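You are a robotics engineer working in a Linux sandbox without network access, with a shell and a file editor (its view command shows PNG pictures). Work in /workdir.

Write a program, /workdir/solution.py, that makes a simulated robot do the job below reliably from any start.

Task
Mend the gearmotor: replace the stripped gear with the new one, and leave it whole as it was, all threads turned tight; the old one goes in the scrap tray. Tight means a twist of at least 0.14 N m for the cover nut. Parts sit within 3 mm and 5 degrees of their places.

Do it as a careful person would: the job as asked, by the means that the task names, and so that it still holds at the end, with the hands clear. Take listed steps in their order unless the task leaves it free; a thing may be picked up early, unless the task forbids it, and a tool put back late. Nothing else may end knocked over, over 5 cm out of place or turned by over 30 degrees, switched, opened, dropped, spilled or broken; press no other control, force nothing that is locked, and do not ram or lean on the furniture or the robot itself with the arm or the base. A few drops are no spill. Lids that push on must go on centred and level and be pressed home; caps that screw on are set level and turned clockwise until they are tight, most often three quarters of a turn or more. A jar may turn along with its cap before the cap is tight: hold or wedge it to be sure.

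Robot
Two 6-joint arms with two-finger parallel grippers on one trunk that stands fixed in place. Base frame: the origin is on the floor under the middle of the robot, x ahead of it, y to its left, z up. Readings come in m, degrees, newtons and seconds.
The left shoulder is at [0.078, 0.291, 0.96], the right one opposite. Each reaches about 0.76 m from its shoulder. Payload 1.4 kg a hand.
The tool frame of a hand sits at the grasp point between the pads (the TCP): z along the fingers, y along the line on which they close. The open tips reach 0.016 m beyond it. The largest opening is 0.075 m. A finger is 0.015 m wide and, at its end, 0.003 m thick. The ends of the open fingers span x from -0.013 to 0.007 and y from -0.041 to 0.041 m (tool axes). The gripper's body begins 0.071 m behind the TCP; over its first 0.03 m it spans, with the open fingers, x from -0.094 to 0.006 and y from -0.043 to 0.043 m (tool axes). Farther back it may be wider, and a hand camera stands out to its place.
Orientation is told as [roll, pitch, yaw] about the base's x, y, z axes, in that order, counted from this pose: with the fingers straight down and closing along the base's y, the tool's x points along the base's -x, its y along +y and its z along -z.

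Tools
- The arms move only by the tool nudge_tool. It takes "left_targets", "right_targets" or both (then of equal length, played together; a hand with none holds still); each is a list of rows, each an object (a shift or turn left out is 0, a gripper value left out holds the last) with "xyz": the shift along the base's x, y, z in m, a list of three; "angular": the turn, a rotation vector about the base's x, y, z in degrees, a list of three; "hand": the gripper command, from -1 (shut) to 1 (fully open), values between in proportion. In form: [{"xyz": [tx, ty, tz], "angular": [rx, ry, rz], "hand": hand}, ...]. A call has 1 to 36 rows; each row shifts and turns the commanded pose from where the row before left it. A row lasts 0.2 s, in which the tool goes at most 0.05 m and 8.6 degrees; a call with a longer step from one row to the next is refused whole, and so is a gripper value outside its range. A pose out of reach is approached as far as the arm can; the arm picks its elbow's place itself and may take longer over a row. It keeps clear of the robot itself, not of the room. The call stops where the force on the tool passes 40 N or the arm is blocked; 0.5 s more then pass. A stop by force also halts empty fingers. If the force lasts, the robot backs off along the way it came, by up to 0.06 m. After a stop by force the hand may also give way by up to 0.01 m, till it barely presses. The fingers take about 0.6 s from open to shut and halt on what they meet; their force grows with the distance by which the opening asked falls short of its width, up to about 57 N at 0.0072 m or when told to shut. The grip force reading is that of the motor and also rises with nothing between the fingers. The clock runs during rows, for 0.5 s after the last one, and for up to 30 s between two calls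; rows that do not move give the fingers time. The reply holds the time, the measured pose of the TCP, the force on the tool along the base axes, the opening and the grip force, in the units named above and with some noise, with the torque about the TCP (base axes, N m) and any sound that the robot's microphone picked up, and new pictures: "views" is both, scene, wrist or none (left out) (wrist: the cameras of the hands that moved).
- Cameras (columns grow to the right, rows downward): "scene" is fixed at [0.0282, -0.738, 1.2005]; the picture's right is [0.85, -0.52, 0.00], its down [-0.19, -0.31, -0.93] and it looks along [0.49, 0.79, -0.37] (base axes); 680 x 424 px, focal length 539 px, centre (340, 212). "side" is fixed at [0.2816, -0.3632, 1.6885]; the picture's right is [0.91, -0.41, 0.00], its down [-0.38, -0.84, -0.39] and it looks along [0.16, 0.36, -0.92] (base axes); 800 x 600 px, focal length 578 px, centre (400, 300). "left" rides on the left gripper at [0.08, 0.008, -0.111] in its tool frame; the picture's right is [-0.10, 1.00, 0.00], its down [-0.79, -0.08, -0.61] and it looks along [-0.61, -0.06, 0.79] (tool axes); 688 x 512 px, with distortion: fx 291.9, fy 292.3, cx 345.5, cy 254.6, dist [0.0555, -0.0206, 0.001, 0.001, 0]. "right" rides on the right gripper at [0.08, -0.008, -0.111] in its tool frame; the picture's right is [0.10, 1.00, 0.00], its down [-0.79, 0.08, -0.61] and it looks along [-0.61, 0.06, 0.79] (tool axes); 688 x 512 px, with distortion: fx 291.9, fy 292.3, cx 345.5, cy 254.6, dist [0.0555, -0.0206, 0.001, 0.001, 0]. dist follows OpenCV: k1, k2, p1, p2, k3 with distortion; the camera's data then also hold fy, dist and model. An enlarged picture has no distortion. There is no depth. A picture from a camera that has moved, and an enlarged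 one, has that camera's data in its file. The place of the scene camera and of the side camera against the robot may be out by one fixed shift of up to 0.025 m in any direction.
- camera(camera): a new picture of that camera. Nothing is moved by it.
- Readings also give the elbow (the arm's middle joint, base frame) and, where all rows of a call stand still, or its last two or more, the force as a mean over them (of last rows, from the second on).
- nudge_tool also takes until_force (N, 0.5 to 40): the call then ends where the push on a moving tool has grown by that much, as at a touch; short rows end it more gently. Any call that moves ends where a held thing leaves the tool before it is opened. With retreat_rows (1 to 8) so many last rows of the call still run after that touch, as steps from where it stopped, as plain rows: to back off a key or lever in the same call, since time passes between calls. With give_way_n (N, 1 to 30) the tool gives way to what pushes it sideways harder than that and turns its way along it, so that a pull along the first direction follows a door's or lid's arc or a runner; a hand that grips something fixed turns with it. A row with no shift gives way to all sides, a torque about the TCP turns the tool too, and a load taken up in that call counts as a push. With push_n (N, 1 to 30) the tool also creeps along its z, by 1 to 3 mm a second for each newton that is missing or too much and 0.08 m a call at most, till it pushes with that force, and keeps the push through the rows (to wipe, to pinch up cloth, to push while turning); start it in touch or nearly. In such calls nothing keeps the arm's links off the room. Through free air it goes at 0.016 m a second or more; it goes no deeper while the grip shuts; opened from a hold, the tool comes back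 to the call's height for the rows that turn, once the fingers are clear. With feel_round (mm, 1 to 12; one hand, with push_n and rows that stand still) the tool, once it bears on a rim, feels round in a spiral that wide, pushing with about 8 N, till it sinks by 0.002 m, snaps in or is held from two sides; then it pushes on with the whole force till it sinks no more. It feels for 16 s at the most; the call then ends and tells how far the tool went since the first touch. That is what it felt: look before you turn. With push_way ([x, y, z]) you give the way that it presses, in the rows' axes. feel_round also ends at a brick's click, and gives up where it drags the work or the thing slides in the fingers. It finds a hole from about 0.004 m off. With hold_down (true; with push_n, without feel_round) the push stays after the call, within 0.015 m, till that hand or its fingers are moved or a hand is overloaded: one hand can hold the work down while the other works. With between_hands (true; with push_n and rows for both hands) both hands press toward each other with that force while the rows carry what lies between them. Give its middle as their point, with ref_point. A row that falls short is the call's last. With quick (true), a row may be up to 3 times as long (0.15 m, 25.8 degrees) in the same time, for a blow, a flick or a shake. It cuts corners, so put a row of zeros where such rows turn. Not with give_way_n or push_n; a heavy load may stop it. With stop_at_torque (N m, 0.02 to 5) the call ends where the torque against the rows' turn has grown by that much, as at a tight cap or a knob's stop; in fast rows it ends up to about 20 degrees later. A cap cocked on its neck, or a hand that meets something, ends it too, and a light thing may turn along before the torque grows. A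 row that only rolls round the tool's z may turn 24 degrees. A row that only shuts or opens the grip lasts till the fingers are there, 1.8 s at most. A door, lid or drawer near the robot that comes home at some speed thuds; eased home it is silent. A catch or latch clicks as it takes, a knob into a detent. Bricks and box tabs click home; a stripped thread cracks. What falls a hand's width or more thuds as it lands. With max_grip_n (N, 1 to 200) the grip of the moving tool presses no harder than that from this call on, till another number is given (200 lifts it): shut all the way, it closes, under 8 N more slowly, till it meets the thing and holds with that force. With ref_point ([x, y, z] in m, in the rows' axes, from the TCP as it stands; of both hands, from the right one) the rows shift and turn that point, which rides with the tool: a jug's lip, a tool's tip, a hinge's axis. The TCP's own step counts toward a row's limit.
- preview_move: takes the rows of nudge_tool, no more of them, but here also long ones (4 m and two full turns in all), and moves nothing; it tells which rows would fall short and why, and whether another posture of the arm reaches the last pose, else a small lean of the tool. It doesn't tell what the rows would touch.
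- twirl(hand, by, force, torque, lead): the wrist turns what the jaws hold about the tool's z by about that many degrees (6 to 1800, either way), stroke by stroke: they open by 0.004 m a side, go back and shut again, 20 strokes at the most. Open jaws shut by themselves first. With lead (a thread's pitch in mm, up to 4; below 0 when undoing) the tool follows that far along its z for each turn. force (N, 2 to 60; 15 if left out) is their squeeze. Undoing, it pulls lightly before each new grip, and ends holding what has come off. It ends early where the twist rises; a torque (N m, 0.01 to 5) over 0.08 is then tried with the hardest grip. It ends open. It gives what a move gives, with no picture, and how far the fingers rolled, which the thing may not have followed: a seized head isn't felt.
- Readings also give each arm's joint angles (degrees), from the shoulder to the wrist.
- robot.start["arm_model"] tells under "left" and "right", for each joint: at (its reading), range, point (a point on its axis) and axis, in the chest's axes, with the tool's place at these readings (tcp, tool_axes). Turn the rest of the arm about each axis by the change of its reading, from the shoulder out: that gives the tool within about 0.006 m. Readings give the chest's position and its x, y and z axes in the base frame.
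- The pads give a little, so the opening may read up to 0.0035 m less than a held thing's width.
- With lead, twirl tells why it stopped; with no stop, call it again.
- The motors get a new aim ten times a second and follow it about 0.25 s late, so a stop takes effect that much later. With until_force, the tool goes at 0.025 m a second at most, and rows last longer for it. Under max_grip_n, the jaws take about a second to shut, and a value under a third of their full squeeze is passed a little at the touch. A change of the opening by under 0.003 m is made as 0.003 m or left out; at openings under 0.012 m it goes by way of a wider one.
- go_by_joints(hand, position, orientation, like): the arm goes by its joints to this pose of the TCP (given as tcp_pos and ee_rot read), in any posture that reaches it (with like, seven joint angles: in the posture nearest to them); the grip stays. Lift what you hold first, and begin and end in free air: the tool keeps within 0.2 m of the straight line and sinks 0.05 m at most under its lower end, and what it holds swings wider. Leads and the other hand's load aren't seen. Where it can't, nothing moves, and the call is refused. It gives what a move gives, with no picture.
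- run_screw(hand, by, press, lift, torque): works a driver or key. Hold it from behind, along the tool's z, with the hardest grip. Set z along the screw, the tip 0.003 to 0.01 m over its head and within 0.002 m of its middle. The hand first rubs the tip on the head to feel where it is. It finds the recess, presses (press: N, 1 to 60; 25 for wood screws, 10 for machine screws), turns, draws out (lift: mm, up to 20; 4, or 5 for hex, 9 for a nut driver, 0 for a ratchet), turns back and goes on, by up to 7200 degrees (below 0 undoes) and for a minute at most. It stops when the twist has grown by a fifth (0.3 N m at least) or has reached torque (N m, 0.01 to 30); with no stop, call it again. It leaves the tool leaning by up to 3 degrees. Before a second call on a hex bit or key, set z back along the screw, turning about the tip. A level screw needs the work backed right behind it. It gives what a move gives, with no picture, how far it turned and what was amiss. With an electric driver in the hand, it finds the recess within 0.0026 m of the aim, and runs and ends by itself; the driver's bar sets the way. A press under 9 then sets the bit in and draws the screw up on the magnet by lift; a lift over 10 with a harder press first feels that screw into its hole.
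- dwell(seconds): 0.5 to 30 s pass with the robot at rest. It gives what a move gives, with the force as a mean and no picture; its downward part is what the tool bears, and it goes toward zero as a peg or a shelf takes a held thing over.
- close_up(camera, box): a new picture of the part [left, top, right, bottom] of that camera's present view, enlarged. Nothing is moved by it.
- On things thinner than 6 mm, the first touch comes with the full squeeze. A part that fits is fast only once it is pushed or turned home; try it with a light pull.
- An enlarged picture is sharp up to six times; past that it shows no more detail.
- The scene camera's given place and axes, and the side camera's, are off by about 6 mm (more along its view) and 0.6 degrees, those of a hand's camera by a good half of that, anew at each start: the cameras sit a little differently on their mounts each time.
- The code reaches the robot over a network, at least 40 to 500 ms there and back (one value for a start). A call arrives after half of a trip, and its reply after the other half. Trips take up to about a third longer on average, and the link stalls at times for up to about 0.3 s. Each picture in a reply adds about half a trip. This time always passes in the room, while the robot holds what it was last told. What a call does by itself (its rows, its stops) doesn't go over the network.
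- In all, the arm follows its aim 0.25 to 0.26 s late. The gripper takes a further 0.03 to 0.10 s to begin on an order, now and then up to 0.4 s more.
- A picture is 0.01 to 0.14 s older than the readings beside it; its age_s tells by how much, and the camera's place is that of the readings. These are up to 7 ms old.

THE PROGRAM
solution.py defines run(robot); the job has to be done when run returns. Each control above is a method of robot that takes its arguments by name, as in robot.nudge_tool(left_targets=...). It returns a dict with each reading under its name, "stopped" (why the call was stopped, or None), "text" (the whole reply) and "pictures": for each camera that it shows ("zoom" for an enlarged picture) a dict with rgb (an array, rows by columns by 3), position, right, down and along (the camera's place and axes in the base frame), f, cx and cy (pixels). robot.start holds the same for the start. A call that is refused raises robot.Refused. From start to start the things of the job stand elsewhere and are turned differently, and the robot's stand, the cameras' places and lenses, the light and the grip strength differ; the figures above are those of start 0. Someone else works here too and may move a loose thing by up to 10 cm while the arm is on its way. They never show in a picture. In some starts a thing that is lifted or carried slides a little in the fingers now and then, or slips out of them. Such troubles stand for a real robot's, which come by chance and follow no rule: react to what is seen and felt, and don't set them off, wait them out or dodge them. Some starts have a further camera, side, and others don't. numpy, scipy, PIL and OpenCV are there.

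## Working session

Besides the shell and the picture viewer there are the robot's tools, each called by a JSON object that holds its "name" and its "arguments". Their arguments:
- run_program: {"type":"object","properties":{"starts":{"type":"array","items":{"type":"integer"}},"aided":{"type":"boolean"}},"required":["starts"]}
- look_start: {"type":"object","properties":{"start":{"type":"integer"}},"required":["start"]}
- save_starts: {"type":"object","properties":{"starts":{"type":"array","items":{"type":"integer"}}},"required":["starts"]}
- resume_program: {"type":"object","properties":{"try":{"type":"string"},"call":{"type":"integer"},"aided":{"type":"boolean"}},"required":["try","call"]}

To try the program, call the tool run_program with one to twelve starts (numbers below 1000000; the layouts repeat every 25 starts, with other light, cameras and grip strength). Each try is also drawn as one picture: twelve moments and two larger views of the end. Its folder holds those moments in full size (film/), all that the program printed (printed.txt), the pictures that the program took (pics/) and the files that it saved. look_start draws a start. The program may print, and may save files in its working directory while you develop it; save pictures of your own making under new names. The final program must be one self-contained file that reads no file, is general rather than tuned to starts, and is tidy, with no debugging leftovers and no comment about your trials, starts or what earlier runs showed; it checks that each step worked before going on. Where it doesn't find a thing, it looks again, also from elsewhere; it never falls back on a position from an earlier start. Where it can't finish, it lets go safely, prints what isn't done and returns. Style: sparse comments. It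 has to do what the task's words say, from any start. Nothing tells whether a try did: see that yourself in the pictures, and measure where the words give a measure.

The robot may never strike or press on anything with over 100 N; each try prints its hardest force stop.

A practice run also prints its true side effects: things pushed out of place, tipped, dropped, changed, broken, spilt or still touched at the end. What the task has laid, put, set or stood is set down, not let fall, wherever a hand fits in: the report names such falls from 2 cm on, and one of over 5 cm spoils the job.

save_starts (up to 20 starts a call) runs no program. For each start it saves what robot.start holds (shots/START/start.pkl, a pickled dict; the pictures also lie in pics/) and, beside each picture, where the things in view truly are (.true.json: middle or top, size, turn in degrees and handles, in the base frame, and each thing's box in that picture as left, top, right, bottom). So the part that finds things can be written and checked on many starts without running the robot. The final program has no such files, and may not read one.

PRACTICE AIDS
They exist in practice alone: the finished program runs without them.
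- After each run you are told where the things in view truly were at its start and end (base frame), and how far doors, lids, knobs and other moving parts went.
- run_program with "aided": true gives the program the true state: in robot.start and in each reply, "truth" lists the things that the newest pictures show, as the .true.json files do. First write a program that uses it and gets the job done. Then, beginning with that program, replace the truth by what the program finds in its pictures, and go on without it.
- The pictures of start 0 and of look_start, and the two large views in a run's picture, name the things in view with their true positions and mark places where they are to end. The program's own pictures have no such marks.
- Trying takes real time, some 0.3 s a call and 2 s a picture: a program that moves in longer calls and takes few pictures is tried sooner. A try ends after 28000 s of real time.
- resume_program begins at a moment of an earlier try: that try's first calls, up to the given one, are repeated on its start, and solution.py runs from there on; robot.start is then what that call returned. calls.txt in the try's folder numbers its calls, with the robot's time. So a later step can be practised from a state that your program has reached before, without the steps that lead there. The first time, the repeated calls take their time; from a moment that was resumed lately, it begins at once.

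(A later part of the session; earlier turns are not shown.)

```bash
cd /workdir; cat dev/scene.py
```

```text
from arm import *
# ---------------------------------------------------------------- the scene


def blobs(mask, least):
    _, _, stats, centres = cv2.connectedComponentsWithStats(mask.astype(np.uint8))
    return centres[1:][stats[1:, cv2.CC_STAT_AREA] >= least]


def motor_guesses(view, eye):
    """Poses of the closed motor in the camera, from its two nuts and the bush between them."""
    tint = looks(cv2.blur(view.image, (3, 3)))
    rays = view.rays(blobs((tint[..., 1] < -0.17) & (np.abs(tint[..., 0] - 0.07) < 0.16), 15)[:30])
    triples = np.array(list(itertools.permutations(range(len(rays)), 3)), int).reshape(-1, 3)
    guesses = {}
    for tilt in range(-12, 13, 2):
        tilted = eye @ pose(R=rot(X * tilt))
        a, b, c = (on_level(tilted, rays, BENCH + height)[k] for k, height in zip(triples.T, (108, 105, 108)))
        scale = 2 * POST / norm(c - a, axis=1)
        miss = norm((a + (c - a) * (POST + SHAFT) / (2 * POST) - b)[:, :2], axis=1)
        cost = ((scale - 1) / 0.08) ** 2 + (miss / 5) ** 2 + (tilt / 6) ** 2
        for k in np.flatnonzero(cost < 14):
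            top = eye[:3, 3] + scale[k] * ((a[k] + c[k]) / 2 - eye[:3, 3])
            guesses.setdefault(k, []).append((cost[k], inv(tilted) @ pose(top - 108 * Z, rot(Z * yaw_of(c[k] - a[k])))))
    return [T for _, T in sorted((min(tilts, key=rank) for tilts in guesses.values()), key=rank)[:8]]


class Scene:
    """The motor, the parts and a map of the bench."""

    CELL = 4.0

    def __init__(self):
        self.motor, self.frame = None, frame_solids()
        self.frame_points = np.vstack([solid.rim() for solid in self.frame])
        self.nuts, self.cover, self.tray = [nut('first nut', -POST), nut('second nut', POST)], cover(), tray()
        self.old, self.new = gear('stripped gear', BROWN, 0, 19.0), gear('new gear', WHITE, 0, 19.25)
        self.gears = [gear('black gear', BLACK, 1, 19.9), gear('blue gear', BLUE, 2, 20.7),
                      gear('gold gear', BRASS, 3, 21.5, 14.0), gear('output gear', STEEL, 4, 22.3)]
        self.new.seated = False
        self.parts = [*self.nuts, self.cover, self.old, self.new, *self.gears, self.tray]
        x, y = np.meshgrid(np.arange(40, 900, self.CELL), np.arange(-800, 800, self.CELL), indexing='ij')
        self.cells = np.dstack([x, y, np.full(x.shape, BENCH)])
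        self.mat, self.low = np.zeros(x.shape, bool), np.zeros(x.shape, bool)
        self.terrain = np.zeros((0, 3))

    @property
    def back(self):
        return self.motor[:3, 1] * np.sign(self.motor[:3, 1] @ self.motor[:3, 3])

    def where(self, part):
        return shifted(self.motor @ part.home, Z * part.rise) if part.seated else part.T

    def bodies(self, motor, eye, but=None):
        """The parts in a camera's frame, given the motor's pose in it."""
        seated = [(p.solids, motor @ shifted(p.home, Z * p.rise)) for p in self.parts if p.seated and p is not but]
        return seated + [(p.solids, inv(eye) @ p.T) for p in self.parts if not p.seated and p.T is not None and p is not but]

    def fit_motor(self, arm, views, prior, spread):
        hand, eye = arm.in_view(views[0]), arm.eye(views[0])
        T, info, met = track(views, self.frame, prior, spread, lambda T: hand + self.bodies(T, eye))
        return T, info, met.mean()

    def anchor(self, arm, views):
        """Find the motor in an arm's views without knowing where it is."""
        spread = np.diag([5.0] * 3 + [4.0, 3.0, 2.0]) ** 2
        spread = pose_spread(spread, 100 * Z)
        fits = [(*self.fit_motor(arm, [view], guess, spread), view) for view in views for guess in motor_guesses(view, arm.eye(view))]
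        fits = [fit for fit in fits if fit[2] > 0.6]
        if not fits:
            return False
        T, info, _, view = max(fits, key=lambda fit: fit[2])
        if self.motor is None:
            eye = arm.eye(view)
            seen = eye @ T
            level = swing(seen[:3, 2], Z)
            centre = eye[:3, 3] + level @ (seen[:3, 3] - eye[:3, 3])
            self.motor = pose([*centre[:2], BENCH], level @ seen[:3, :3])
        arm.forget(view)
        arm.learn(view, self.motor, T, info)
        return True

    def fix(self, arm, views):
        """Correct the arm's errors by the motor, where enough of it shows."""
        view = views[0]
        arm.forget(view)
        prior = inv(arm.eye(view)) @ self.motor
        if view.inside(view.project(apply(prior, self.frame_points))).mean() < 0.2:
            return False
        before = arm.truth(view.q)  # dev
        for wider in (1, 9):
            spread = wider * arm.spread(view, self.motor)
            T, info, met = self.fit_motor(arm, views, prior, spread)
            jump = untwist(inv(prior) @ T)
            good = met > 0.52 + 0.02 * wider and jump @ np.linalg.solve(spread, jump) < 100
            if good:
                arm.doubt = arm.doubt * np.sqrt(wider)
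                arm.learn(view, self.motor, T, info - np.linalg.inv(spread) + 1e-4 * np.eye(6))
                break
        print('   fix', arm.side, good, 'wide' * (wider > 1), round(met, 2), 'maha', round(jump @ np.linalg.solve(spread, jump), 1), 'dtool', arm.truth(view.q)[:3, 3] - before[:3, 3], turn_of(arm.truth(view.q)[:3, :3] @ before[:3, :3].T), view.q.round())  # dev
        LOG.append(dict(side=arm.side, q=view.q, T=T, info=info - np.linalg.inv(spread), met=met, camera=arm.camera, motor=self.motor, held=arm.held and arm.held.name, force=arm.force))  # dev
        return good

    # The loose parts

    def around(self, arm, view, part=None):
        """All known bodies but one in a view's frame."""
        eye = arm.eye(view)
        motor = inv(eye) @ self.motor
        return arm.in_view(view, part) + [(self.frame, motor)] + self.bodies(motor, eye, part)

    def sight(self, arm, views, part, guess, spread):
        """Fit a part to views near a guess. Returns how well its edges bear it out (0..1), and its pose."""
        eye, others = arm.eye(views[0]), self.around(arm, views[0], part)
        spread = np.diag(np.array(spread, float) * [1, 1, 1, 1, 1, 1 if part.radius > 50 else 0.001]) ** 2
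        T, _, met = track(views, part.solids, inv(eye) @ guess, spread, lambda T: others)
        # The part's size in the picture tells its distance only to about a hundredth.
        ray = eye[:3, :3] @ T[:3, 3]
        doubt = ((0.02 if part.radius > 50 else 0.012) * ray[2]) ** 2
        T = shifted(eye @ T, ray / ray[2] * (guess - eye @ T)[2, 3] * doubt / (doubt + spread[2, 2]))
        print('   sight', part.name, 'met', round(met.min(), 2), 'd', untwist(inv(guess) @ T))  # dev
        return met.min(), T

    def tinted(self, arm, view, part, T):
        """Whether the view has the part's colour where the part would show."""
        T = inv(arm.eye(view)) @ T
        outline = view.project(apply(T, part.points))
        pixels = np.linspace(np.maximum(outline.min(0), 0), np.minimum(outline.max(0), view.size - 1), 40).T
        pixels = np.dstack(np.meshgrid(*pixels)).reshape(-1, 2)
        depth, stuff = cast([(part.solids, T)], np.zeros(3), view.rays(pixels))
        shows = (stuff == part.stuff) & (depth < cast(self.around(arm, view, part), np.zeros(3), view.rays(pixels))[0])
        print('   colour', round(view.sample(pixels[None], view.likeness(part.stuff))[0, shows].sum() / max(shows.sum(), 30), 2))  # dev
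        return view.sample(pixels[None], view.likeness(part.stuff))[0, shows].sum() > 0.4 * max(shows.sum(), 30)

    def recognise(self, arm, views, part, guess, spread, unsure):
        """Like sight, but the colour has to suit too. If unsure, try the other ways in which the part might lie."""
        mark, T = self.sight(arm, views, part, guess, spread)
        if unsure and (part.dropped or 0.2 < mark < 0.8):
            foot = np.r_[apply(T if mark > 0.2 else guess, part.core)[:2], max(BENCH, apply(guess, part.points)[:, 2].min())]
            for lying in part.lyings(foot):
                other, G = self.sight(arm, views, part, lying, (3, 3, 3, 9, 9, 0))
                mark, T = max((mark, T), (other - 0.06, G), key=rank)
        return mark * self.tinted(arm, views[0], part, T), T

    def hidden(self, part, T, eye):
        """The share of a part that the motor's frame hides from a camera."""
        sights = apply(T, part.points[::5]) - eye[:3, 3]
        return np.mean(cast([(self.frame, self.motor)], eye[:3, 3], unit(sights))[0] < norm(sights, axis=1) - 3)

    def on_pin(self, arm, views, part):
        """How well the views bear out a part on its pin or stud, and how high it stands over its seat."""
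        home, others = inv(arm.eye(views[0])) @ self.motor @ part.home, self.around(arm, views[0], part)
        spread = np.diag([0.5, 0.5, 2.0, 0.5, 0.5, 0.5]) ** 2
        fits = [track(views, part.solids, home @ pose(Z * rise), spread, lambda T: others) for rise in np.arange(0, part.entry, 6)]
        fits = [(met.min(), (inv(home) @ T)[2, 3]) for T, _, met in fits]
        mark, rise = max(fits, key=lambda fit: fit[0] - 0.02 * abs(fit[1]))
        return mark, max(0.0, rise)

    def patches(self, arm, view, part, level=0.0):
        """Poses on a level where a view shows a patch of the part's colour and size, each with a mark up to 1."""
        pixels = np.dstack(np.meshgrid(np.arange(1.5, view.size[0], 4), np.arange(1.5, view.size[1], 4)))
        depth, stuff = (a.reshape(pixels.shape[:2]) for a in cast(self.around(arm, view, part), np.zeros(3), view.rays(pixels.reshape(-1, 2))))
        akin = [STEEL, WHITE] if part.stuff in (STEEL, WHITE) else [BRASS, BROWN] if part.stuff in (BRASS, BROWN) else [part.stuff]
        depth = np.where(np.isin(stuff, akin), 1.0, np.minimum(depth, 5000)).astype(np.float32)
        seen = apply(inv(arm.eye(view)), self.cells + Z * (level + part.middle))
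        pixel = view.project(seen)
        shows = view.inside(pixel) & (view.sample(pixel / 4 - 0.4, cv2.erode(depth, np.ones((2, 2)))) > norm(seen, axis=-1) - 15)
        shows &= seen[..., 2] > 0.5 * norm(seen, axis=-1)
        like = view.sample(pixel, view.likeness(part.stuff)) * shows
        local, behind = np.abs(apply(inv(self.motor), self.cells)), (self.cells - self.motor[:3, 3]) @ self.back
        allowed = (local[..., 0] < 135) & (local[..., 1] < (35 if level else 60))
        allowed |= (level == 0) & (self.gaps(self.mat | self.low) < min(part.radius, 50) + 16) & (norm(local, axis=-1) < 560) & (behind < 200)
        found, size = [], int(part.radius / self.CELL) + 5
        for turn in range(0, 360 if part is self.cover else 180, 10) if part.radius > 50 else (0,):
            corners = (rot(Z * turn) @ part.points.T).T[:, 1::-1] / self.CELL + size
            foot = cv2.fillConvexPoly(np.zeros((2 * size + 1,) * 2, np.float32), cv2.convexHull(np.rint(corners).astype(np.int32)), 1)
            ring = cv2.dilate(foot, np.ones((9, 9))) - cv2.dilate(foot, np.ones((3, 3)))
            inner, outer = ([cv2.filter2D(a.astype(np.float32), -1, k / k.sum()) for a in (like, shows)] for k in (foot, ring))
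            mark = allowed * (inner[0] / (0.75 * inner[1] + 0.25) - outer[0] / (outer[1] + 0.1))
            peaks = np.argwhere((mark > 0.25) & (mark == cv2.dilate(mark, np.ones((size, size)))))
            found += [(mark[i, j], pose(self.cells[i, j] + Z * level, rot(Z * turn))) for i, j in peaks]
        return sorted(found, key=lambda patch: -patch[0])

    # The bench

    def chart(self, view, eye):
        """Mark the cells of the bench that show bare in a view."""
        seen = apply(inv(eye), self.cells)
        pixel = view.project(seen)
        bare = cv2.erode(cv2.morphologyEx(view.mat().astype(np.uint8), cv2.MORPH_CLOSE, np.ones((3, 3))), np.ones((3, 3)))
        self.mat |= (view.sample(pixel, bare.astype(np.float32)) > 0.5) & view.inside(pixel) & (seen[..., 2] > 0.5 * norm(seen, axis=-1))

    def still_bare(self, arm, view, cells):
        """Whether nothing has come to lie on these cells; what has is taken off the chart."""
        seen = apply(inv(arm.eye(view)), self.cells[cells])
        pixel = view.project(seen)
        shows = view.inside(pixel, 4) & (cast(self.around(arm, view), np.zeros(3), unit(seen))[0] > norm(seen, axis=1))
        covered = shows & (view.sample(pixel[None], view.mat().astype(np.float32))[0] < 0.5)
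        print('   bare', shows.mean().round(2), covered.sum(), 'of', len(covered))  # dev
        if covered.sum() < max(8, 0.08 * shows.sum()):
            return True
        self.mat[cells] &= ~covered
        return False

    def footprint(self, part, T, margin=0.0):
        cells = np.rint((apply(T, part.points)[:, 1::-1] - self.cells[0, 0, 1::-1]) / self.CELL).astype(np.int32)
        return self.gaps(cv2.fillConvexPoly(np.zeros(self.mat.shape, np.uint8), cv2.convexHull(cells), 1) > 0) <= margin

    def gaps(self, free):
        return self.CELL * cv2.distanceTransform((~free).astype(np.uint8), cv2.DIST_L2, 5)

    def raise_terrain(self):
        """What isn't bare bench or a known thing counts as a heap that gets higher toward its middle."""
        local = apply(inv(self.motor), self.cells)
        behind = (self.cells - self.motor[:3, 3]) @ self.back
        known = (np.abs(local[..., 0]) < 136) & (np.abs(behind) < 50) | self.low
        hull = cv2.fillConvexPoly(np.zeros(self.mat.shape, np.uint8), cv2.convexHull(cv2.findNonZero(self.mat.astype(np.uint8))), 1)
        free = self.mat | known | (cv2.erode(hull, np.ones((5, 5))) == 0) & (behind < 0)
        gap = self.gaps(free)
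        count, label = cv2.connectedComponents((~free).astype(np.uint8))
        deep = np.array([gap[label == k].max(initial=0) for k in range(count)])[label] > 45
        height = np.where(deep, np.minimum(1.5 * gap + 5, 280), np.minimum(gap + 2, 22))
        keep = ~free & (gap < 200) & ((gap < 40) | (np.indices(gap.shape) % 2 == 0).all(0))
        stand = [[x, y, BENCH + 95] for x in (130, 165) for y in range(-450, 451, 10)]
        self.terrain = np.vstack([(self.cells + height[..., None] * Z)[keep], stand])

    def obstacles(self, near, but=()):
        things = [apply(self.where(p), p.points) for p in self.parts if p not in but and self.where(p) is not None]
        points = np.vstack([self.terrain, apply(self.motor, self.frame_points), *things])
        return points[norm(points[:, :2] - near[:2], axis=1) < 200]


LOG = []  # dev
```

```bash
cd /workdir; cat dev/hands.py
```

```text
from scene import *
# ---------------------------------------------------------------- handling

CRUISE = BENCH + 128
PITCHES = (-35, -25, -12, 0, 15, 30, 45)
LOOKOUTS = ((-38, 330), (-15, 400, 215), (15, 330), (50, 270), (25, 250))


def turned(T, heading):
    """The pose of a round part, spun about its own axis to a heading."""
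    return pose(T[:3, 3], swing(Z, T[:3, 2]) @ rot(Z * heading))


class Hands:
    """Moving the arms about, and finding, taking and setting down parts. A hold is a part's pose in the hand."""

    def __init__(self, robot):
        self.robot, self.scene = robot, Scene()
        self.arms, self.busy = [Arm(robot, 'left'), Arm(robot, 'right')], None

    def st(self, arm, tag):  # dev
        P = apply(inv(self.scene.motor), arm.tips if arm.held is None else arm.load[:3, 3]) if self.scene.motor is not None else ''  # dev
        print(f'{arm.reply["time"]:7.1f}', arm.side[0], tag, P, 'w', round(arm.width, 1), 'F', arm.force, 'T', arm.torque, arm.reply.get('sound') or '')  # dev

    @property
    def ready(self):
        return [arm for arm in self.arms if arm.anchored]

    def lookout(self, arm, azimuth, reach=290.0, height=245.0, pitch=8.0):
        azimuth *= np.sign(arm.chain.base[1])
        return hand_at(arm.chain.base * [1, 1, 0] + rot(Z * azimuth) @ [reach, 0, BENCH + height], azimuth, pitch)

    def aloft(self, arm, T):
        """The pose, raised till the fingers and their load pass over the motor."""
        lowest = apply(T, TIP)[2] if arm.held is None else apply(T @ arm.hold, arm.held.points)[:, 2].min()
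        return shifted(T, Z * max(0.0, CRUISE - lowest))

    def use(self, arm):
        """Only one arm is at work; the other one waits at its last lookout."""
        if self.busy not in (None, arm):
            self.travel(self.busy, self.lookout(self.busy, *LOOKOUTS[-1]), 200, exact=False)
        self.busy = arm

    def travel(self, arm, T, speed=150.0, opening=None, exact=True):
        """Go up, over and down to a pose."""
        start, (T, *last) = arm.tool, arm.glide(T) if exact else [T]
        if norm((T - start)[:2, 3]) < 8 and norm(turn_of(T[:3, :3] @ start[:3, :3].T)) < 8:
            steps = arm.line(start, T, speed / 2)
        else:
            up, over = self.aloft(arm, start), self.aloft(arm, T)
            steps = arm.line(start, up, speed / 2) + [up] * int(up[2, 3] > start[2, 3] + 5) + arm.sweep(up, over, speed)
            if over[2, 3] > T[2, 3] + 1:
                steps += [over] + arm.line(over, T, speed / 2)
        if opening is not None:
            steps[len(steps) // 2] = (steps[len(steps) // 2], opening)
        arm.follow(steps + last, rest=int(not exact))
        arm.trim()

    # Choosing how to hold

    def holds(self, part):
        return [inv(hand_at(Z * (part.height + 5 * np.sin(np.radians(pitch))), heading, pitch))
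                for pitch in (0, 10, 20, 30, 40) for heading in ((0, 180) if part is self.scene.cover else (0,))]

    def way(self, arm, part, T, hold):
        """The best turn for a part at T in this hold, with a mark that is negative if it won't do."""
        scene, facing = self.scene, yaw_of(self.scene.back)
        points, best = None, (-9.0, T)
        headings = facing + np.arange(-165, 181, 15)
        if part.fallen:  # across the arm, where the wrist can lean far to either side
            headings = yaw_of(T[:3, 3] - arm.chain.base) + np.array([-100, -85, -70, 70, 85, 100])
        for G in [T] if part is scene.cover else [turned(T, heading) for heading in headings]:
            H = G @ inv(hold)
            high = shifted(H, Z * max(0.0, CRUISE - T[2, 3]))
            slack = min(arm.slack(H), arm.slack(high) + 5)
            if slack < 1:
                continue
            points = scene.obstacles(T[:3, 3], [part]) if points is None else points
            clear = min(hand_clearance(H, part.width + 11, points), hand_clearance(high, part.width + 11, points) - 5)
            hidden = scene.hidden(part, T, shifted(H, 15 * Z) @ arm.camera)
            askance = abs(wrap(yaw_of(-H[:3, 0]) - facing)) / 300 + angle_between(H[:3, 2], -Z) / 200
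            mark = min(slack / 16, 1) + min(clear / 8, 1) - askance - hidden / 2
            best = max(best, (mark if clear > 1 else min(mark, 0) + clear - 1.5, G), key=rank)
        return best

    def stroke(self, arm, nut, hold, margin=4.0):
        """The longest range of headings through which a nut can be turned on its stud."""
        T = self.scene.motor @ nut.home
        points, runs = self.scene.obstacles(T[:3, 3], self.scene.nuts + [self.scene.cover]), [[0]]
        headings = yaw_of(T[:3, 3] - arm.chain.base) + np.arange(-140, 141, 5)
        poses = [turned(T, heading) @ inv(hold) for heading in headings]
        good = [min(arm.slack(H), arm.slack(shifted(H, 25 * Z)) + 5) > margin and hand_clearance(H, 30, points) > 5 for H in poses]
        runs += [[heading for _, heading in run] for fine, run in itertools.groupby(zip(good, headings), lambda pair: pair[0]) if fine]
        run = max(runs, key=len)
        return run[0], run[-1]

    def mark(self, arm, part, T, hold):
        if part in self.scene.nuts and T[2, 3] > BENCH + POST_TOP:
            low, high = self.stroke(arm, part, hold, 9.0)
            return (high - low - 30 - 1.5 * angle_between(hold[2, :3], -Z)) / 100
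        return self.way(arm, part, T, hold)[0]

    def choose(self, part, places, arms=None):
        """The mark, arm and hold that serve best at all the places."""
        options = [(min(self.mark(arm, part, T, hold) for T in places), arm, hold) for arm in arms or self.ready for hold in self.holds(part)]
        print('   choose', part.name, ' '.join(f'{a.side[0]}{angle_between(h[2, :3], -Z):.0f}:{m:.2f}' for m, a, h in options if m > -0.3))  # dev
        return max(options, key=lambda option: option[0] + 0.15 * (option[1] is self.busy and option[0] > 0))

    def spot(self, part, holds, near):
        """A free place on the bench that each (arm, hold) can serve, or None."""
        scene = self.scene
        taken = ~scene.mat
        for other in scene.parts:
            for T in (other.berth, None if other.seated else other.T):
                if T is not None and other is not part:
                    taken = taken | scene.footprint(other, T)
        room = scene.gaps(taken)
        long = part is scene.cover
        cells = scene.cells[::3, ::3][room[::3, ::3] > (14 if long else part.radius) + 20]
        cost = norm(cells[:, :2] - near[:2], axis=1) + 2 * np.maximum(0, (cells - scene.motor[:3, 3]) @ scene.back)
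        best = (np.inf, None)
        for k in np.argsort(cost)[:1500]:
            for turn in (0, -30, 30, -60, 60, 90) if long else (0,):
                T = pose(cells[k], rot(Z * turn) @ scene.motor[:3, :3])
                price = cost[k] + abs(turn)
                if price > best[0]:
                    continue
                under = np.rint((apply(T, part.points)[:, :2] - scene.cells[0, 0, :2]) / scene.CELL).astype(int)
                if room[tuple(np.clip(under, 0, np.array(room.shape) - 1).T)].min() > 16:
                    mark = min(self.way(arm, part, T, hold)[0] for arm, hold in holds)
                    if mark > 0:
                        best = min(best, (price + 250 * (2 - mark), T), key=rank)
            if cost[k] + 40 > best[0]:
                break
        return best[1]

    # Looking

    def close_view(self, arm, part, T):
        middle = apply(T, Z * part.middle)
        return arm.look(middle, np.clip(norm(middle - arm.eye()[:3, 3]) / np.clip(6 * part.radius - 15, 55, 115), 1.3, 4))

    def look(self, arm, part, T):
        """A close and a whole view of a part's place. They also correct the arm by the motor."""
        views = [arm.look(), self.close_view(arm, part, T)]
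        self.scene.fix(arm, views)
        self.shot(arm, ('held ' if arm.held is part else 'over ') + part.name, views)  # dev
        return views if part.radius > 50 else views[::-1]

    def shot(self, arm, tag, views):  # dev
        keep_shot(self, arm, tag, views)  # dev

    def check_place(self, arm, part, spread):
        """See that a loose part is where it is thought to be, and correct that."""
        scene = self.scene
        views = self.look(arm, part, scene.where(part))
        if part.seated or scene.hidden(part, part.T, arm.eye()) > 0.6:
            return
        mark, T = scene.recognise(arm, views, part, part.T, spread, part.dropped or not part.square)
        if mark < 0.42:
            part.decoys.append(part.T[:3, 3])
            part.last, part.T = part.T, None
            raise Trouble(f'the {part.name} is not where it was')
        if angle_between(T[:3, 2], part.T[:3, 2]) > 22:
            self.locate(part, T)
            raise Trouble(f'the {part.name} lies otherwise than it seemed')
        part.T = T

    def check_hold(self, arm, pushed=False):
        """See how the part lies in the fingers. A push may have tipped it, but only a clear view can tell."""
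        part = arm.held
        views = self.look(arm, part, arm.load)
        for spread, need in (((2, 2, 1.5, 1, 3 if pushed else 1, 2), 0.7), ((2, 2, 1.5, 0.3, 0.3, 2), 0.35),
                             ((0.2 * part.radius + 2, 3, 4, 6, 8, 3), 0.5)):
            mark, T = self.scene.sight(arm, views, part, arm.load, spread)
            if mark > need:
                arm.hold = inv(arm.tool) @ T
                return
        raise Trouble(f'the {part.name} has shifted in the fingers')

    def check_seat(self, arm, part):
        """See that a part that was let go sits right down in its place."""
        home = self.scene.motor @ part.home
        mark, part.rise = self.scene.on_pin(arm, self.look(arm, part, home), part)
        print('   seat', round(mark, 2), round(part.rise, 1))  # dev
        if mark < 0.35:
            part.last, part.seated, part.dropped = home, False, True
            raise Trouble(f'the {part.name} is not in its place')
        if not part.at_home:
            raise Trouble(f'the {part.name} stands too high')
        part.rise = 0.0

    def spy(self, arm, view, part, present=False):
        """The mark and pose of the best likeness of a loose part in a view. A present view can be enlarged."""
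        scene = self.scene
        patches = scene.patches(arm, view, part)[:3]
        if present and part is not scene.tray:
            patches += scene.patches(arm, view, part, DECK)[:1]
        spread = (12, 12, 1.5, 1, 1, 8) if part is scene.tray else (4, 4, 3, 5, 5, 5)
        fits = [(0.0, None)]
        for _, T in patches:
            if sum(norm(T[:3, 3] - decoy) < 12 for decoy in part.decoys) < 2:
                views = [self.close_view(arm, part, T), view] if present and part.radius < 50 else [view]
                fits.append(scene.recognise(arm, views, part, T, spread, True))
        return max(fits, key=rank)

    def vantage(self, point):
        """An arm and a pose from which its camera looks down on a point as steeply as it can, or None."""
        options = []
        for arm, turn, lean in itertools.product(self.ready, (0, -40, 40, -75, 75), (8, 25)):
            out = rot(Z * yaw_of(point - arm.chain.base))
            R = out @ rot(-Y * lean) @ hand_turn(turn, 0)
            for short in range(-60, 300, 30):
                eye = np.r_[point[:2], BENCH + 300] - out @ (X * short + rot(Z * turn) @ X * 90)
                T = pose(eye - R @ arm.camera[:3, 3], R)
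                column, row = arm.whole.project(apply(inv(T @ arm.camera), point)) / arm.whole.size
                fine = abs(column - 0.5) < 0.35 and 0.14 < row < 0.4 and arm.slack(T) > 2 and arm.joints_for(T)[2] < 120
                if fine and hand_clearance(T, 75, self.scene.obstacles(T[:3, 3])) > 20:
                    options.append((norm((eye - point)[:2]) + abs(turn) / 4 + 50 * (arm is not self.busy), arm, T))
        return min(options, key=rank)[1:] if options else None

    def inspect(self, point):
        """Look down on a point, and bring the chart up to date. Returns the arm and its view, or None."""
        vantage = self.vantage(point)
        if vantage is None:
            return None
        arm, T = vantage
        self.use(arm)
        self.travel(arm, T, 200, exact=False)
        view = arm.look()
        self.scene.fix(arm, [view])
        self.scene.chart(view, arm.eye(view))
        self.scene.raise_terrain()
        self.shot(arm, 'search new gear', [view, view])  # dev
        return arm, view

    def find(self, part):
        """Search for a part, from where it was last seen outward."""
        scene = self.scene
        last = scene.motor[:3, 3] + 70 * scene.back if part.last is None else part.last[:3, 3]
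        points = [apply(scene.motor, X * u) + behind * scene.back for u in range(-260, 521, 130) for behind in (70, -110, -240)]
        points = [last] + sorted(points, key=lambda point: norm(point - last))
        for count, point in enumerate(2 * points):
            if count == len(points):
                part.decoys, part.dropped = [], True
            try:
                seen = self.inspect(point)
            except Trouble:
                continue
            if seen is None:
                continue
            mark, T = self.spy(*seen, part, True)
            if point is last and part.home is not None and norm((last - apply(scene.motor, part.home[:3, 3]))[:2]) < 12:
                seated, rise = scene.on_pin(seen[0], [self.close_view(seen[0], part, scene.motor @ part.home), seen[1]], part)
                if seated > max(mark, 0.55):
                    part.seated, part.square, part.fallen = True, True, False
                    part.rise = min(rise, THREAD_START) if part in scene.nuts else rise
                    return
            if mark > 0.55:
                self.locate(part, T)
                return
        raise Lost(f'the {part.name} is nowhere to be seen')

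    def locate(self, part, T):
        tilt = angle_between(T[:3, 2], Z)
        part.square, part.fallen = part is self.scene.tray or tilt < 4 and T[2, 3] < BENCH + 3, tilt > 35
        part.T = pose([*T[:2, 3], BENCH], rot(Z * yaw_of(T[:3, 0]))) if part.square else T
        self.scene.low |= self.scene.footprint(part, T, 8)
        self.scene.raise_terrain()
        print('   found', part.name, apply(inv(self.scene.motor), T[:3, 3]), 'tilt', round(angle_between(T[:3, 2], Z), 1))  # dev

    def survey(self):
        """Find the motor, the new gear and the tray, calibrate the arms and chart the bench."""
        scene, views = self.scene, {arm: [] for arm in self.arms}
        for arm in self.arms:
            arm.go(shifted(arm.tool, Z * max(0.0, BENCH + 220 - arm.tips[2])), 100)
            self.travel(arm, self.lookout(arm, *LOOKOUTS[-1]), 200, 75, exact=False)
        for arm in self.arms:
            close = []
            for lookout in LOOKOUTS:
                self.travel(arm, self.lookout(arm, *lookout), 220, exact=False)
                views[arm].append(arm.look())
                close.append(arm.look(apply(arm.tool, 8 * Z), 2.6))
            arm.calibrate(close)
            scene.anchor(arm, views[arm])
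            print('   anchor', arm.side, arm.anchored, arm.camera[:3, 3])  # dev
        for (turn, reach, pitch), arm in itertools.product(((0, 400, 38), (10, 460, 32), (25, 380, 30), (-15, 340, 42)), self.arms):
            if not arm.anchored:
                azimuth = -30 if scene.motor is None else yaw_of(scene.motor[:3, 3] - arm.chain.base) * np.sign(arm.chain.base[1])
                self.use(arm)
                self.travel(arm, self.lookout(arm, max(azimuth + turn, -55), reach, 225, pitch), 200, exact=False)
                views[arm].append(arm.look())
                scene.anchor(arm, views[arm][-1:])
                print('   anchor', arm.side, arm.anchored)  # dev
        if scene.motor is None:
            raise Lost('the gearmotor is nowhere to be seen')
        seen = [(arm, view) for arm in self.ready for view in views[arm]]
        for arm, view in seen:
            scene.fix(arm, [view])
        for arm, view in seen:
            scene.chart(view, arm.eye(view))
        scene.raise_terrain()
        print('motor', scene.motor[:3, 3], yaw_of(scene.motor[:3, 0]))  # dev
        seen += filter(None, [self.inspect(apply(scene.motor, X * u) + 70 * scene.back) for u in (-60, 60)])
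        for part in (scene.tray, scene.new):
            mark, T = max((self.spy(arm, view, part) for arm, view in seen), key=rank)
            if mark > 0.55:
                self.locate(part, T)
            else:
                self.find(part)

    # Taking and setting down

    def take(self, arm, part, hold):
        scene = self.scene
        heading = yaw_of(self.way(arm, part, scene.where(part), hold)[1][:3, 0])
        self.seize(arm, part, hold, lambda T: (T if part is scene.cover else turned(T, heading)) @ inv(hold))

    def seize(self, arm, part, hold, grasp):
        """Close in on a part and lift it. The grasp gives the hand's pose for the part's, which each look corrects."""
        def over(height):
            return shifted(grasp(self.scene.where(part)), Z * height)

        self.use(arm)
        self.travel(arm, self.aloft(arm, over(25)), opening=part.width + 11, exact=False)
        self.check_place(arm, part, (5, 5, 2, 1, 1, 4))
        arm.place(over(20), 9, 80)
        self.check_place(arm, part, (3, 3, 1.5, 1, 1, 2))
        arm.place(over(0))
        self.st(arm, 'at ' + part.name)  # dev
        arm.follow([0.0])
        self.st(arm, 'gripped')  # dev
        self.lift(arm, part, over(0) @ hold)

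    def confirm(self, arm, part):
        """Shut fingers that don't hold the part leave its place in doubt."""
        if not arm.grips(part):
            part.last, part.T, part.seated, part.dropped = self.scene.where(part), None, False, True
            raise Trouble(f'the fingers missed the {part.name}')

    def lift(self, arm, part, T):
        """Raise the gripped part from its pose, straight up while it is on a pin."""
        self.confirm(arm, part)
        arm.held, arm.hold = part, inv(arm.tool) @ T
        guided, part.seated, part.T, part.rise, part.decoys = part.seated, False, None, 0.0, []
        start = arm.tool
        if guided:
            arm.go(shifted(start, Z * (part.entry + 5)), 25)
            self.st(arm, 'drawn')  # dev
        arm.go(self.aloft(arm, start), 60)

    def hover(self, arm, T):
        """Carry the load to over a pose, and look."""
        self.travel(arm, self.aloft(arm, self.way(arm, arm.held, T, arm.hold)[1] @ inv(arm.hold)), exact=False)
        view = arm.look()
        self.scene.fix(arm, [view])
        self.shot(arm, 'hover ' + arm.held.name, [view, view])  # dev
        return view

    def set_down(self, arm, T):
        """Lower the load till what lies under it takes it over."""
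        part = arm.held
        G = self.way(arm, part, T, arm.hold)[1]
        self.travel(arm, shifted(G, 8 * Z) @ inv(arm.hold))
        for depth in (5, 9, 13, 17):
            arm.go(shifted(G, -depth * Z) @ inv(arm.hold), 20)
            self.st(arm, f'down {depth}')  # dev
            if arm.load[2, 3] > G[2, 3] - depth + 2:
                break
        part.T, part.square, part.berth = pose([*arm.load[:2, 3], G[2, 3]], G[:3, :3]), True, None
        arm.open(part.width + 11)
        arm.go(shifted(arm.tool, 30 * Z))
        if part.fallen:
            part.last, part.T = part.T, None
        part.dropped = part.fallen

    def put_aside(self, arm, holds, near):
        """Set the load on a free place."""
        part, scene = arm.held, self.scene
        for _ in range(4):
            T, part.berth = self.spot(part, holds, near) if part.berth is None else part.berth, None
            if T is None:
                raise Trouble(f'there is no free place for the {part.name}')
            if scene.still_bare(arm, self.hover(arm, T), scene.footprint(part, T, 8)):
                break
        self.set_down(arm, T)

    # Standing a fallen part up

    def astride(self, part, heading, pitch, T):
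        """The hand's pose across the girth of a part at T, as deep as the bench allows."""
        H = pose(apply(T, part.core), hand_turn(heading, pitch)) @ pose(5 * Z - TIP)
        return shifted(H, Z * max(0.0, BENCH + 2 - apply(H, HAND_POINTS)[:, 2].min()))

    def turn_over(self, part):
        """Take a fallen part with the hand leaning one way, and set it down leaning the other way."""
        T, options = part.T, []
        points, level = self.scene.obstacles(T[:3, 3], [part]), angle_between(T[:3, 2], -Z) < 15
        for arm, turn, pitch in itertools.product(self.ready, range(0, 360, 20 if level else 180), PITCHES):
            heading = yaw_of(T[:3, 2]) + turn
            H = self.astride(part, heading, pitch, T)
            slack = min(arm.slack(H), arm.slack(self.aloft(arm, H)) + 5, 15)
            if slack > 2 and hand_clearance(H, part.width + 11, points) > 2:
                for then in PITCHES:
                    end = hand_at(0, 0, then)
                    G = end @ inv(H) @ T
                    lowest = np.vstack([apply(G, part.points), apply(end, HAND_POINTS)])[:, 2].min()
                    hold = inv(end) @ pose([*apply(G, part.core)[:2], lowest])
                    cost = self.flip_cost(angle_between(G[:3, 2], Z)) + (abs(pitch) + abs(then)) / 20 - slack / 3
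                    options.append((cost, arm, then, hold, functools.partial(self.astride, part, heading, pitch)))
        tried = set()
        for _, arm, then, hold, grasp in sorted(options, key=rank):
            if (arm, then) not in tried:
                tried.add((arm, then))
                part.berth = self.spot(part, [(arm, hold)], T[:3, 3])
                if part.berth is not None:
                    print('   turn over', arm.side, 'tilt', round(angle_between(T[:3, 2], Z)), 'heading, pitch', np.round(grasp.args[1:]), 'then', then, 'cost', round(_), apply(inv(self.scene.motor), part.berth[:3, 3]))  # dev
                    self.seize(arm, part, hold, grasp)
                    return self.put_aside(arm, [(arm, hold)], T[:3, 3])
        raise Trouble(f'the fallen {part.name} can\'t be reached')

    def flip_cost(self, tilt):  # dev
        return tilt  # dev


from keep import keep_shot  # dev
```

```bash
cd /workdir; cat dev/job.py; cat dev/full.py; cat dev/build.py; cat dev/use.sh; cat dev/lg.sh
```

```text
from hands import *
# ---------------------------------------------------------------- the job

NUT_OPENING = 29.0
TIGHT = 0.22  # N m beyond the wrist's own friction


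def spiral(radius, pitch=1.0, step=0.9):
    points, angle = [], 4.0
    while pitch * angle < 2 * np.pi * radius:
        r = pitch * angle / (2 * np.pi)
        points.append(rot(Z * np.degrees(angle)) @ X * r)
        angle += min(step / r, 1.0)
    return points


class Job(Hands):
    """Fitting parts, turning nuts, and the order of it all."""

    def mount(self, arm):
        """Thread the held gear or cover onto its pin and lower it onto its seat."""
        part, scene = arm.held, self.scene
        G, entry = self.way(arm, part, scene.motor @ part.home, arm.hold)[1], part.entry

        def at(height, aside=0.0, turn=0.0):
            return shifted(G, Z * height + aside) @ pose(part.bore, rot(Z * turn)) @ pose(-part.bore) @ inv(arm.hold)

        def height():
            return (apply(arm.load, part.bore) - G[:3, 3])[2]

        def waggle(level, swings):
            """Press to under a level, turning to and fro ever more, till the part sinks that far."""
            for by in swings:
                turns = by * np.sin(np.linspace(0, 2 * np.pi, 20 * bool(by)))
                arm.follow(arm.line(arm.tool, at(level), 20) + [at(level, 0, turn) for turn in turns] + [at(level - 3)])
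                self.st(arm, f'waggle {level:.1f} by {by}: {height():.1f}')  # dev
                if height() < level + (0.5 if level > 0 else 5):
                    return
            raise Trouble(f'the {part.name} would not go down')

        self.travel(arm, at(entry + 11))
        for radius in (0, 3, 4, 4, 5):
            if radius > 3:
                arm.place(at(entry + 9), 9)
            if radius != 3:
                self.check_hold(arm, radius > 0)
            steps = arm.glide(at(entry - 0.5), 4.5)
            arm.follow(arm.line(arm.tool, steps[0], 50) + steps[1:] + [at(entry - 3), at(entry - 5), at(entry - 7)])
            self.st(arm, f'pushed {height() - entry:.1f}')  # dev
            if radius and height() > entry - 4.5:
                arm.follow([at(entry - 4.5, aside) for aside in spiral(radius)] + [at(entry - 4.5), at(entry - 7)])
                self.st(arm, f'spiral {height() - entry:.1f}')  # dev
            if height() < entry - 4.5:
                break
            if not radius:  # the touch tells the part's true height, and so its distance from the camera
                sight = arm.hold[:3, 3] - arm.camera[:3, 3]
                arm.hold = shifted(arm.hold, sight * 0.7 * np.clip(entry - height(), -3, 3) / (arm.tool[2, :3] @ sight))
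        else:
            raise Trouble(f'the {part.name} would not go onto its pin')
        if part is scene.cover:
            waggle(STUD_TOP - POST_TOP - 4, (0, 1, 2, 3))
        waggle(-1, (0, 0.5, 1) if part is scene.cover else (0, 6, 12))
        part.seated = True
        arm.open(part.width + 11)
        arm.go(shifted(arm.tool, 22 * Z))
        self.check_seat(arm, part)

    # Nuts

    def at_nut(self, nut, hold, heading, rise):
        return shifted(turned(self.scene.motor @ nut.home, heading), Z * rise) @ inv(hold)

    def arc(self, arm, nut, hold, end, rise, lead=0.0, step=18.0):
        """Steps round a stud, from the hand's present heading to another one. They ease in and out."""
        out = yaw_of(arm.tips - arm.chain.base)
        by = end - out - wrap(yaw_of((arm.tool @ hold)[:3, 0]) - out)

        def at(share):
            return self.at_nut(nut, hold, end - (1 - share) * by, rise + lead * share * by / 360)

        shares = np.linspace(0, 1, 25)
        travel = np.abs(np.diff([arm.joints_for(at(share)) for share in shares], axis=0))
        rows = np.cumsum([0, *(travel / [6, 4, 7, 9, 12, step]).max(1) + 1e-6])
        time = np.linspace(0, 1, int(rows[-1]) + 2)[1:]
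        return [at(share) for share in np.interp(0.3 * time + 0.35 * (1 - np.cos(np.pi * time)), rows / rows[-1], shares)]

    def circle(self, arm, nut, hold, rise, ends):
        """Come over a stud and look at the motor from the middle and both ends of the stroke."""
        self.use(arm)
        self.travel(arm, self.at_nut(nut, hold, np.mean(self.stroke(arm, nut, hold)), rise), exact=False,
                    opening=NUT_OPENING if arm.held is None else None)
        self.scene.fix(arm, [arm.look()])
        for end in ends:
            arm.follow(self.arc(arm, nut, hold, self.stroke(arm, nut, hold)[end], rise), quick=True)
            self.scene.fix(arm, [arm.look()])
        low, high = self.stroke(arm, nut, hold)
        print('   stroke', arm.side, round(angle_between(hold[2, :3], -Z)), round(low), round(high))  # dev
        if high - low < 40:
            raise Trouble(f'the {nut.name} is out of reach')
        return low, high

    def regrip(self, arm, nut, hold, heading):
        steps = self.arc(arm, nut, hold, heading, nut.rise)
        arm.follow([NUT_OPENING] + steps + [shifted(steps[-1], 0.2 * Z), 0.0], quick=True, rest=0)
        self.confirm(arm, nut)

    def comes_off(self, arm, nut, hold, heading):
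        """Pull lightly on the gripped nut."""
        down, before = self.at_nut(nut, hold, heading, nut.rise), arm.tips[2]
        arm.go(shifted(down, Z * (15 - arm.miss(down)[2])), 45)
        self.st(arm, f'pulled, rose by {arm.tips[2] - before:.1f}')  # dev
        self.confirm(arm, nut)
        if arm.tips[2] > before + 4.5:
            return True
        arm.go(down, 75, rest=0)
        return False

    def unscrew(self, arm, nut, hold):
        low, high = self.circle(arm, nut, hold, 25, (1, 0))
        arm.place(self.at_nut(nut, hold, low, nut.rise))
        for _ in range(int(3600 / (high - low))):
            self.regrip(arm, nut, hold, low)
            arm.follow(self.arc(arm, nut, hold, high, nut.rise, THREAD), quick=True, rest=0)
            nut.rise = min(nut.rise + THREAD * (high - low) / 360, THREAD_START)
            self.st(arm, f'rise {nut.rise:.2f}')  # dev
            if nut.rise > THREAD_START - THREAD and self.comes_off(arm, nut, hold, high):
                nut.seated = False
                return self.lift(arm, nut, arm.tool @ hold)
        raise Trouble(f'the {nut.name} would not come off')

    def start_nut(self, arm):
        """Set the held nut on its stud and turn it till the thread holds it."""
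        nut = arm.held
        low, high = self.circle(arm, nut, arm.hold, nut.entry + 13, (1, 0))
        begin = min(high, (low + high) / 2 + 20)
        end = max(low, begin - 90)
        for attempt, radius in enumerate((0, 0, 2.5, 3)):
            steps = self.arc(arm, nut, arm.hold, begin, nut.entry + 10)
            arm.follow(steps + arm.glide(steps[-1])[1:], quick=True, rest=0)
            self.check_hold(arm, attempt > 0)
            arm.place(self.at_nut(nut, arm.hold, begin, nut.entry + 3), 1.0, tries=2)
            self.st(arm, 'over stud')  # dev
            steps = arm.glide(self.at_nut(nut, arm.hold, begin, nut.entry - 0.5), 4.5)
            steps += [shifted(steps[-1], -depth * Z) for depth in (2.5, 4.5, 6)]
            steps += [shifted(steps[-1], aside) for aside in spiral(radius)] + steps[-1:]
            arm.follow(arm.line(arm.tool, steps[0], 50) + steps[1:])
            self.st(arm, f'pushed {radius}')  # dev
            arm.follow(self.arc(arm, nut, arm.hold, end, nut.entry - 6.5, step=15), quick=True)
            self.st(arm, 'turned')  # dev
            nut.rise = THREAD_START - THREAD * (begin - end) / 360
            if not self.comes_off(arm, nut, arm.hold, end):
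                nut.seated, arm.held = True, None
                return low, high
        raise Trouble(f'the {nut.name} would not take its thread')

    def run_down(self, arm, nut, hold, low, high):
        """Turn a started nut down, stroke by stroke, till it is tight."""
        for _ in range(int(4000 / (high - low))):
            self.regrip(arm, nut, hold, high)
            steps = self.arc(arm, nut, hold, low, nut.rise - 0.5, THREAD, 18 if nut.rise > 1.5 else 12)
            try:
                arm.follow(steps, quick=True, rest=0, stop_at_torque=0.1)
                nut.rise, resists = max(nut.rise - THREAD * (high - low) / 360, -0.5), arm.torque[2] > 0.15
            except Trouble:
                resists = True
            self.st(arm, f'rise {nut.rise:.2f} {resists}')  # dev
            if (resists or nut.rise <= -0.5) and self.nip(arm, nut, hold, low, min(high, (low + high) / 2 + 45)):
                arm.open(NUT_OPENING)
                arm.go(shifted(arm.tool, 25 * Z))
                return self.check_seat(arm, nut)
        raise Trouble(f'the {nut.name} would not come tight')

    def nip(self, arm, nut, hold, low, high):
        """Turn the nut on in small steps, weighing the twist against that of the empty hand. Tells if it got tight."""
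        def creep(heading):
            arm.follow([self.at_nut(nut, hold, heading + left, nut.rise) for left in (2.5, 0)], rest=2)
            return arm.torque[2]

        arm.open(NUT_OPENING)
        arm.follow(self.arc(arm, nut, hold, high, nut.rise), quick=True, rest=0)
        idle, twists = np.mean([creep(high - step) for step in (5, 10, 15)]), []
        arm.follow([0.0], rest=0)
        for heading in np.arange(high - 20, low - 1, -5):
            twists.append(creep(heading) - idle)
            self.st(arm, f'   nip {heading:.0f} idle {idle:.2f} twist {twists[-1]:.2f}')  # dev
            if not arm.grips(nut) or len(twists) > 3 and max(twists) < 0.07:
                return False
            if len(twists) > 1 and np.mean(twists[-2:]) > TIGHT:
                return True
        return sum(twist > 0.8 * TIGHT for twist in twists) > 3

    # The steps. Each can be begun again from wherever its part has got to.

    def grab(self, arm, part, hold):
        (self.unscrew if part.seated and part in self.scene.nuts else self.take)(arm, part, hold)

    def best(self, part, T):
        mark, arm, hold = self.choose(part, [T])
        if mark <= 0:
            raise Trouble(f'the {part.name} can\'t be reached')
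        return arm, hold

    def stage(self, part, goal):
        """Set a part on a free place from which it can be taken to a goal."""
        def merit(pair):
            (mark, arm, _), (next_mark, next_arm, _) = pair
            return mark + next_mark + 0.6 * (arm is next_arm) + 0.2 * (arm is self.busy)

        options = [[self.choose(part, [T], [arm]) for arm in self.ready] for T in (self.scene.where(part), goal)]
        for first, second in sorted(itertools.product(*options), key=merit, reverse=True):
            holds = [first[1:], second[1:]]
            berth = self.spot(part, holds, goal[:3, 3]) if min(first[0], second[0]) > 0 else None
            if berth is not None:
                part.berth = berth
                self.grab(first[1], part, first[2])
                return self.put_aside(first[1], holds, goal[:3, 3])
        raise Trouble(f'the {part.name} can\'t be brought within reach')

    def fetch(self, part, goal):
        """Take a part in a hold that also serves at the goal."""
        mark, arm, hold = self.choose(part, [self.scene.where(part), goal])
        if not part.square or mark < max(0.01, self.choose(part, [goal])[0] / 2):
            self.stage(part, goal)
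            _, arm, hold = self.choose(part, [part.T, goal])
        self.take(arm, part, hold)
        return arm, hold

    def remove(self, part):
        if part.seated or not part.square:
            self.stage(part, self.scene.motor @ part.home)

    def scrapped(self, part):
        tray, T = self.scene.tray.T, self.scene.where(part)
        return part is self.scene.old and tray is not None and (np.abs((inv(tray) @ T)[:3, 3]) < [55, 40, 30]).all()

    def scrap(self, part):
        scene, tray = self.scene, self.scene.tray
        if tray.T is None:
            self.find(tray)
        if self.scrapped(part) and (part.fallen or self.choose(part, [part.T])[0] <= 0):
            return
        arm, _ = self.fetch(part, shifted(tray.T, 4 * Z))
        for _ in range(2):
            mark, T = self.spy(arm, self.hover(arm, shifted(tray.T, 4 * Z)), tray)
            print('   tray', round(mark, 2), None if T is None else untwist(inv(tray.T) @ T))  # dev
            if mark < 0.42:
                tray.last, tray.T = tray.T, None
                raise Trouble('the scrap tray is not where it was')
            moved = norm((T - tray.T)[:3, 3])
            self.locate(tray, T)
            if moved < 20:
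                break
        if self.way(arm, part, shifted(tray.T, 4 * Z), arm.hold)[0] <= 0:
            raise Trouble('the scrap tray is out of reach')
        self.set_down(arm, shifted(tray.T, 4 * Z))
        mark, part.T = scene.sight(arm, self.look(arm, part, part.T), part, part.T, (3, 3, 2, 1, 1, 1))
        if mark < 0.35 or not self.scrapped(part):
            part.last, part.T, part.dropped = part.T, None, True
            raise Trouble(f'the {part.name} is not in the tray')

    def refit(self, part):
        if not part.at_home:
            self.mount(self.fetch(part, self.scene.motor @ part.home)[0])

    def fasten(self, nut):
        home = self.scene.motor @ nut.home
        if nut.seated:
            arm, hold = self.best(nut, home)
            low, high = self.circle(arm, nut, hold, 25, (0, 1))
            arm.place(self.at_nut(nut, hold, high, nut.rise))
        else:
            arm, hold = self.fetch(nut, home)
            low, high = self.start_nut(arm)
        self.run_down(arm, nut, hold, low, high)

    def recover(self, part):
        """Get the hand clear after a mishap, and the part into a known place."""
        arm = self.busy
        if arm.held is not None and not arm.grips(part):
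            part.last, part.dropped, arm.held = arm.load, True, None
        if arm.held is None:
            arm.open(max(arm.width, part.width + 11))
        arm.go(self.aloft(arm, shifted(arm.tool, 20 * Z)), 40)
        if arm.held is not None:
            self.put_aside(arm, [(arm, arm.hold)], arm.load[:3, 3])
        if self.scene.where(part) is None:
            self.find(part)

    def insist(self, step, part):
        print(f'== {step.__name__} {part.name} at {self.busy and self.busy.reply["time"]}')  # dev
        for attempt in range(12):
            try:
                if attempt:
                    self.recover(part)
                if not part.fallen or self.scrapped(part):
                    return step(part)
                self.turn_over(part)
            except Trouble as trouble:
                print(f'Trouble: {trouble}.')
        raise Lost(f'the {part.name} could not be dealt with')

    def plan(self):
        scene = self.scene
        steps = [(self.remove, part) for part in (*scene.nuts, scene.cover, *scene.gears[::-1])] + [(self.scrap, scene.old)]
        return steps + [(self.refit, part) for part in (scene.new, *scene.gears, scene.cover)] + [(self.fasten, nut) for nut in scene.nuts]

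    def prepare(self):
        scene, home = self.scene, self.scene.cover.home
        self.survey()
        # Keep room for the long cover, and a place where the hands can pass a gear to each other.
        scene.cover.berth = self.spot(scene.cover, [self.best(scene.cover, scene.motor @ home)], scene.motor[:3, 3])
        scene.old.berth = self.spot(scene.old, [(arm, self.holds(scene.old)[2]) for arm in self.ready], scene.motor[:3, 3])

    def withdraw(self):
        """Set down whatever is held, and take the hand away."""
        arm = self.busy
        if arm is not None:
            if arm.held is not None and arm.grips(arm.held):
                self.put_aside(arm, [(arm, arm.hold)], arm.load[:3, 3])
            arm.open(max(arm.width, NUT_OPENING))
            self.use(None)


def run(robot):
    job = Job(robot)
    todo = job.plan()
    try:
        job.prepare()
        while todo:
            job.insist(*todo[0])
            todo.pop(0)
    except (Lost, Trouble, robot.Refused) as trouble:
        print(f'Stopped: {trouble}. Not done:', ', '.join(f'{step.__name__} the {part.name}' for step, part in todo))
    try:
        job.withdraw()
    except (Trouble, robot.Refused) as trouble:
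        print(f'The hand is not clear: {trouble}.')
"""Runs the job with logs, and saves the state after each step so that a try can be resumed."""
import job
from job import *
import pickle,traceback,time,os,json
np.set_printoptions(suppress=True,linewidth=220,precision=2,legacy='1.25')
class Counted:
    def __init__(s,robot,n=0): s.robot,s.n,s.start,s.Refused=robot,n,robot.start,robot.Refused
    def __getattr__(s,k):
        f=getattr(s.robot,k)
        def g(**a): s.n+=1; return f(**a)
        return g
def dump(h,name):
    keep=[(a.robot,a.reply) for a in h.arms]; r=h.robot; h.robot=None; w=[a.whole.image for a in h.arms]; cells=h.scene.cells; h.scene.cells=None
    for a in h.arms: a.robot=a.reply=a.whole.image=None
    pickle.dump(h,open(name,'wb'))
    for a,(x,y),im in zip(h.arms,keep,w): a.robot,a.reply,a.whole.image=x,y,im
    h.robot=r; h.scene.cells=cells
def restore(robot,path):
    o=pickle.load(open('/workdir/runs/'+path,'rb')); h=Job.__new__(Job); h.robot=robot; sc=h.scene=Scene(); h.arms=[]; h.busy=None
    for k in('motor','mat','low','terrain'): setattr(sc,k,getattr(o.scene,k))
    P={p.name:p for p in sc.parts}
    for p in o.scene.parts:
        for k in('seated','T','last','berth','rise','square','decoys','dropped','fallen'): setattr(P[p.name],k,getattr(p,k,False))
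    for b in o.arms:
        a=Arm.__new__(Arm); a.__dict__.update(b.__dict__); a.robot=robot; a.note(robot.start); a.held=b.held and P[b.held.name]; h.arms.append(a)
        if b is o.busy: h.busy=a
    return h
def dump_shots():
    pickle.dump(dict(log=LOG),open('log.pkl','wb'))
def run(robot,state=None,first=0,last=99):
    robot=Counted(robot); t0=time.time()
    h=Job(robot) if state is None else restore(robot,state); todo=h.plan()
    try:
        if state is None: h.prepare()
        for k in range(first,min(last+1,len(todo))):
            dump(h,f'state{k}.pkl'); print(f'STEP {k} call {robot.n} real {time.time()-t0:.0f}',flush=True)
            h.insist(*todo[k])
        print('DONE')
    except Exception: traceback.print_exc(file=__import__('sys').stdout)
    try: h.withdraw()
    except Exception: traceback.print_exc(file=__import__('sys').stdout)
    dump_shots()
    print('\n'*3+'.'*1500)
"""Joins the dev modules into one file."""
import re,sys
out=[]
for name in 'geo kin parts arm scene hands job'.split():
    lines=open(f'/workdir/dev/{name}.py').read().split('\n')
    lines=[l for l in lines if not re.match(r'from (geo|kin|parts|arm|scene|hands) import \*',l) and not l.rstrip().endswith('# dev')]
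    out.append('\n'.join(lines).strip('\n'))
s='\n\n\n'.join(out)+'\n'
s=re.sub(r'\n{4,}','\n\n\n',s)
s=re.sub(r'\n{3,}(?=    )','\n\n',s)
open(sys.argv[1] if len(sys.argv)>1 else '/workdir/solution.py','w').write(s)
print(s.count('\n'),'lines')
#!/bin/bash
d=/workdir/dev/snap/$(date +%d%H%M%S); mkdir -p $d; cd /workdir/dev
cp geo.py kin.py parts.py arm.py scene.py hands.py job.py full.py keep.py $1.py $d/ 2>/dev/null
cat > /workdir/solution.py <<EOF
import sys
sys.path.insert(0,'$d')
from $1 import run
EOF
#!/bin/bash
# usage: lg.sh run from to [all]
f=/workdir/runs/$1/printed.txt
sed -n "/^STEP $2 /,/^STEP $3 /p" $f | grep -v 'sight .* met 0\.[0-3]' | { if [ "$4" = all ]; then cat; else grep -v '^   \(fix\|shot\|choose\|bare\)'; fi; } | grep -v ' rise [0-9.]* \(False \)\?\[' | sed 's/ T \[\([^]]*\)\]/ T[\1]/; s/  */ /g; s/"[a-z]* joints allow[^"]*", //' | cut -c1-${W:-200} | grep -v '^\.\.\.'
```

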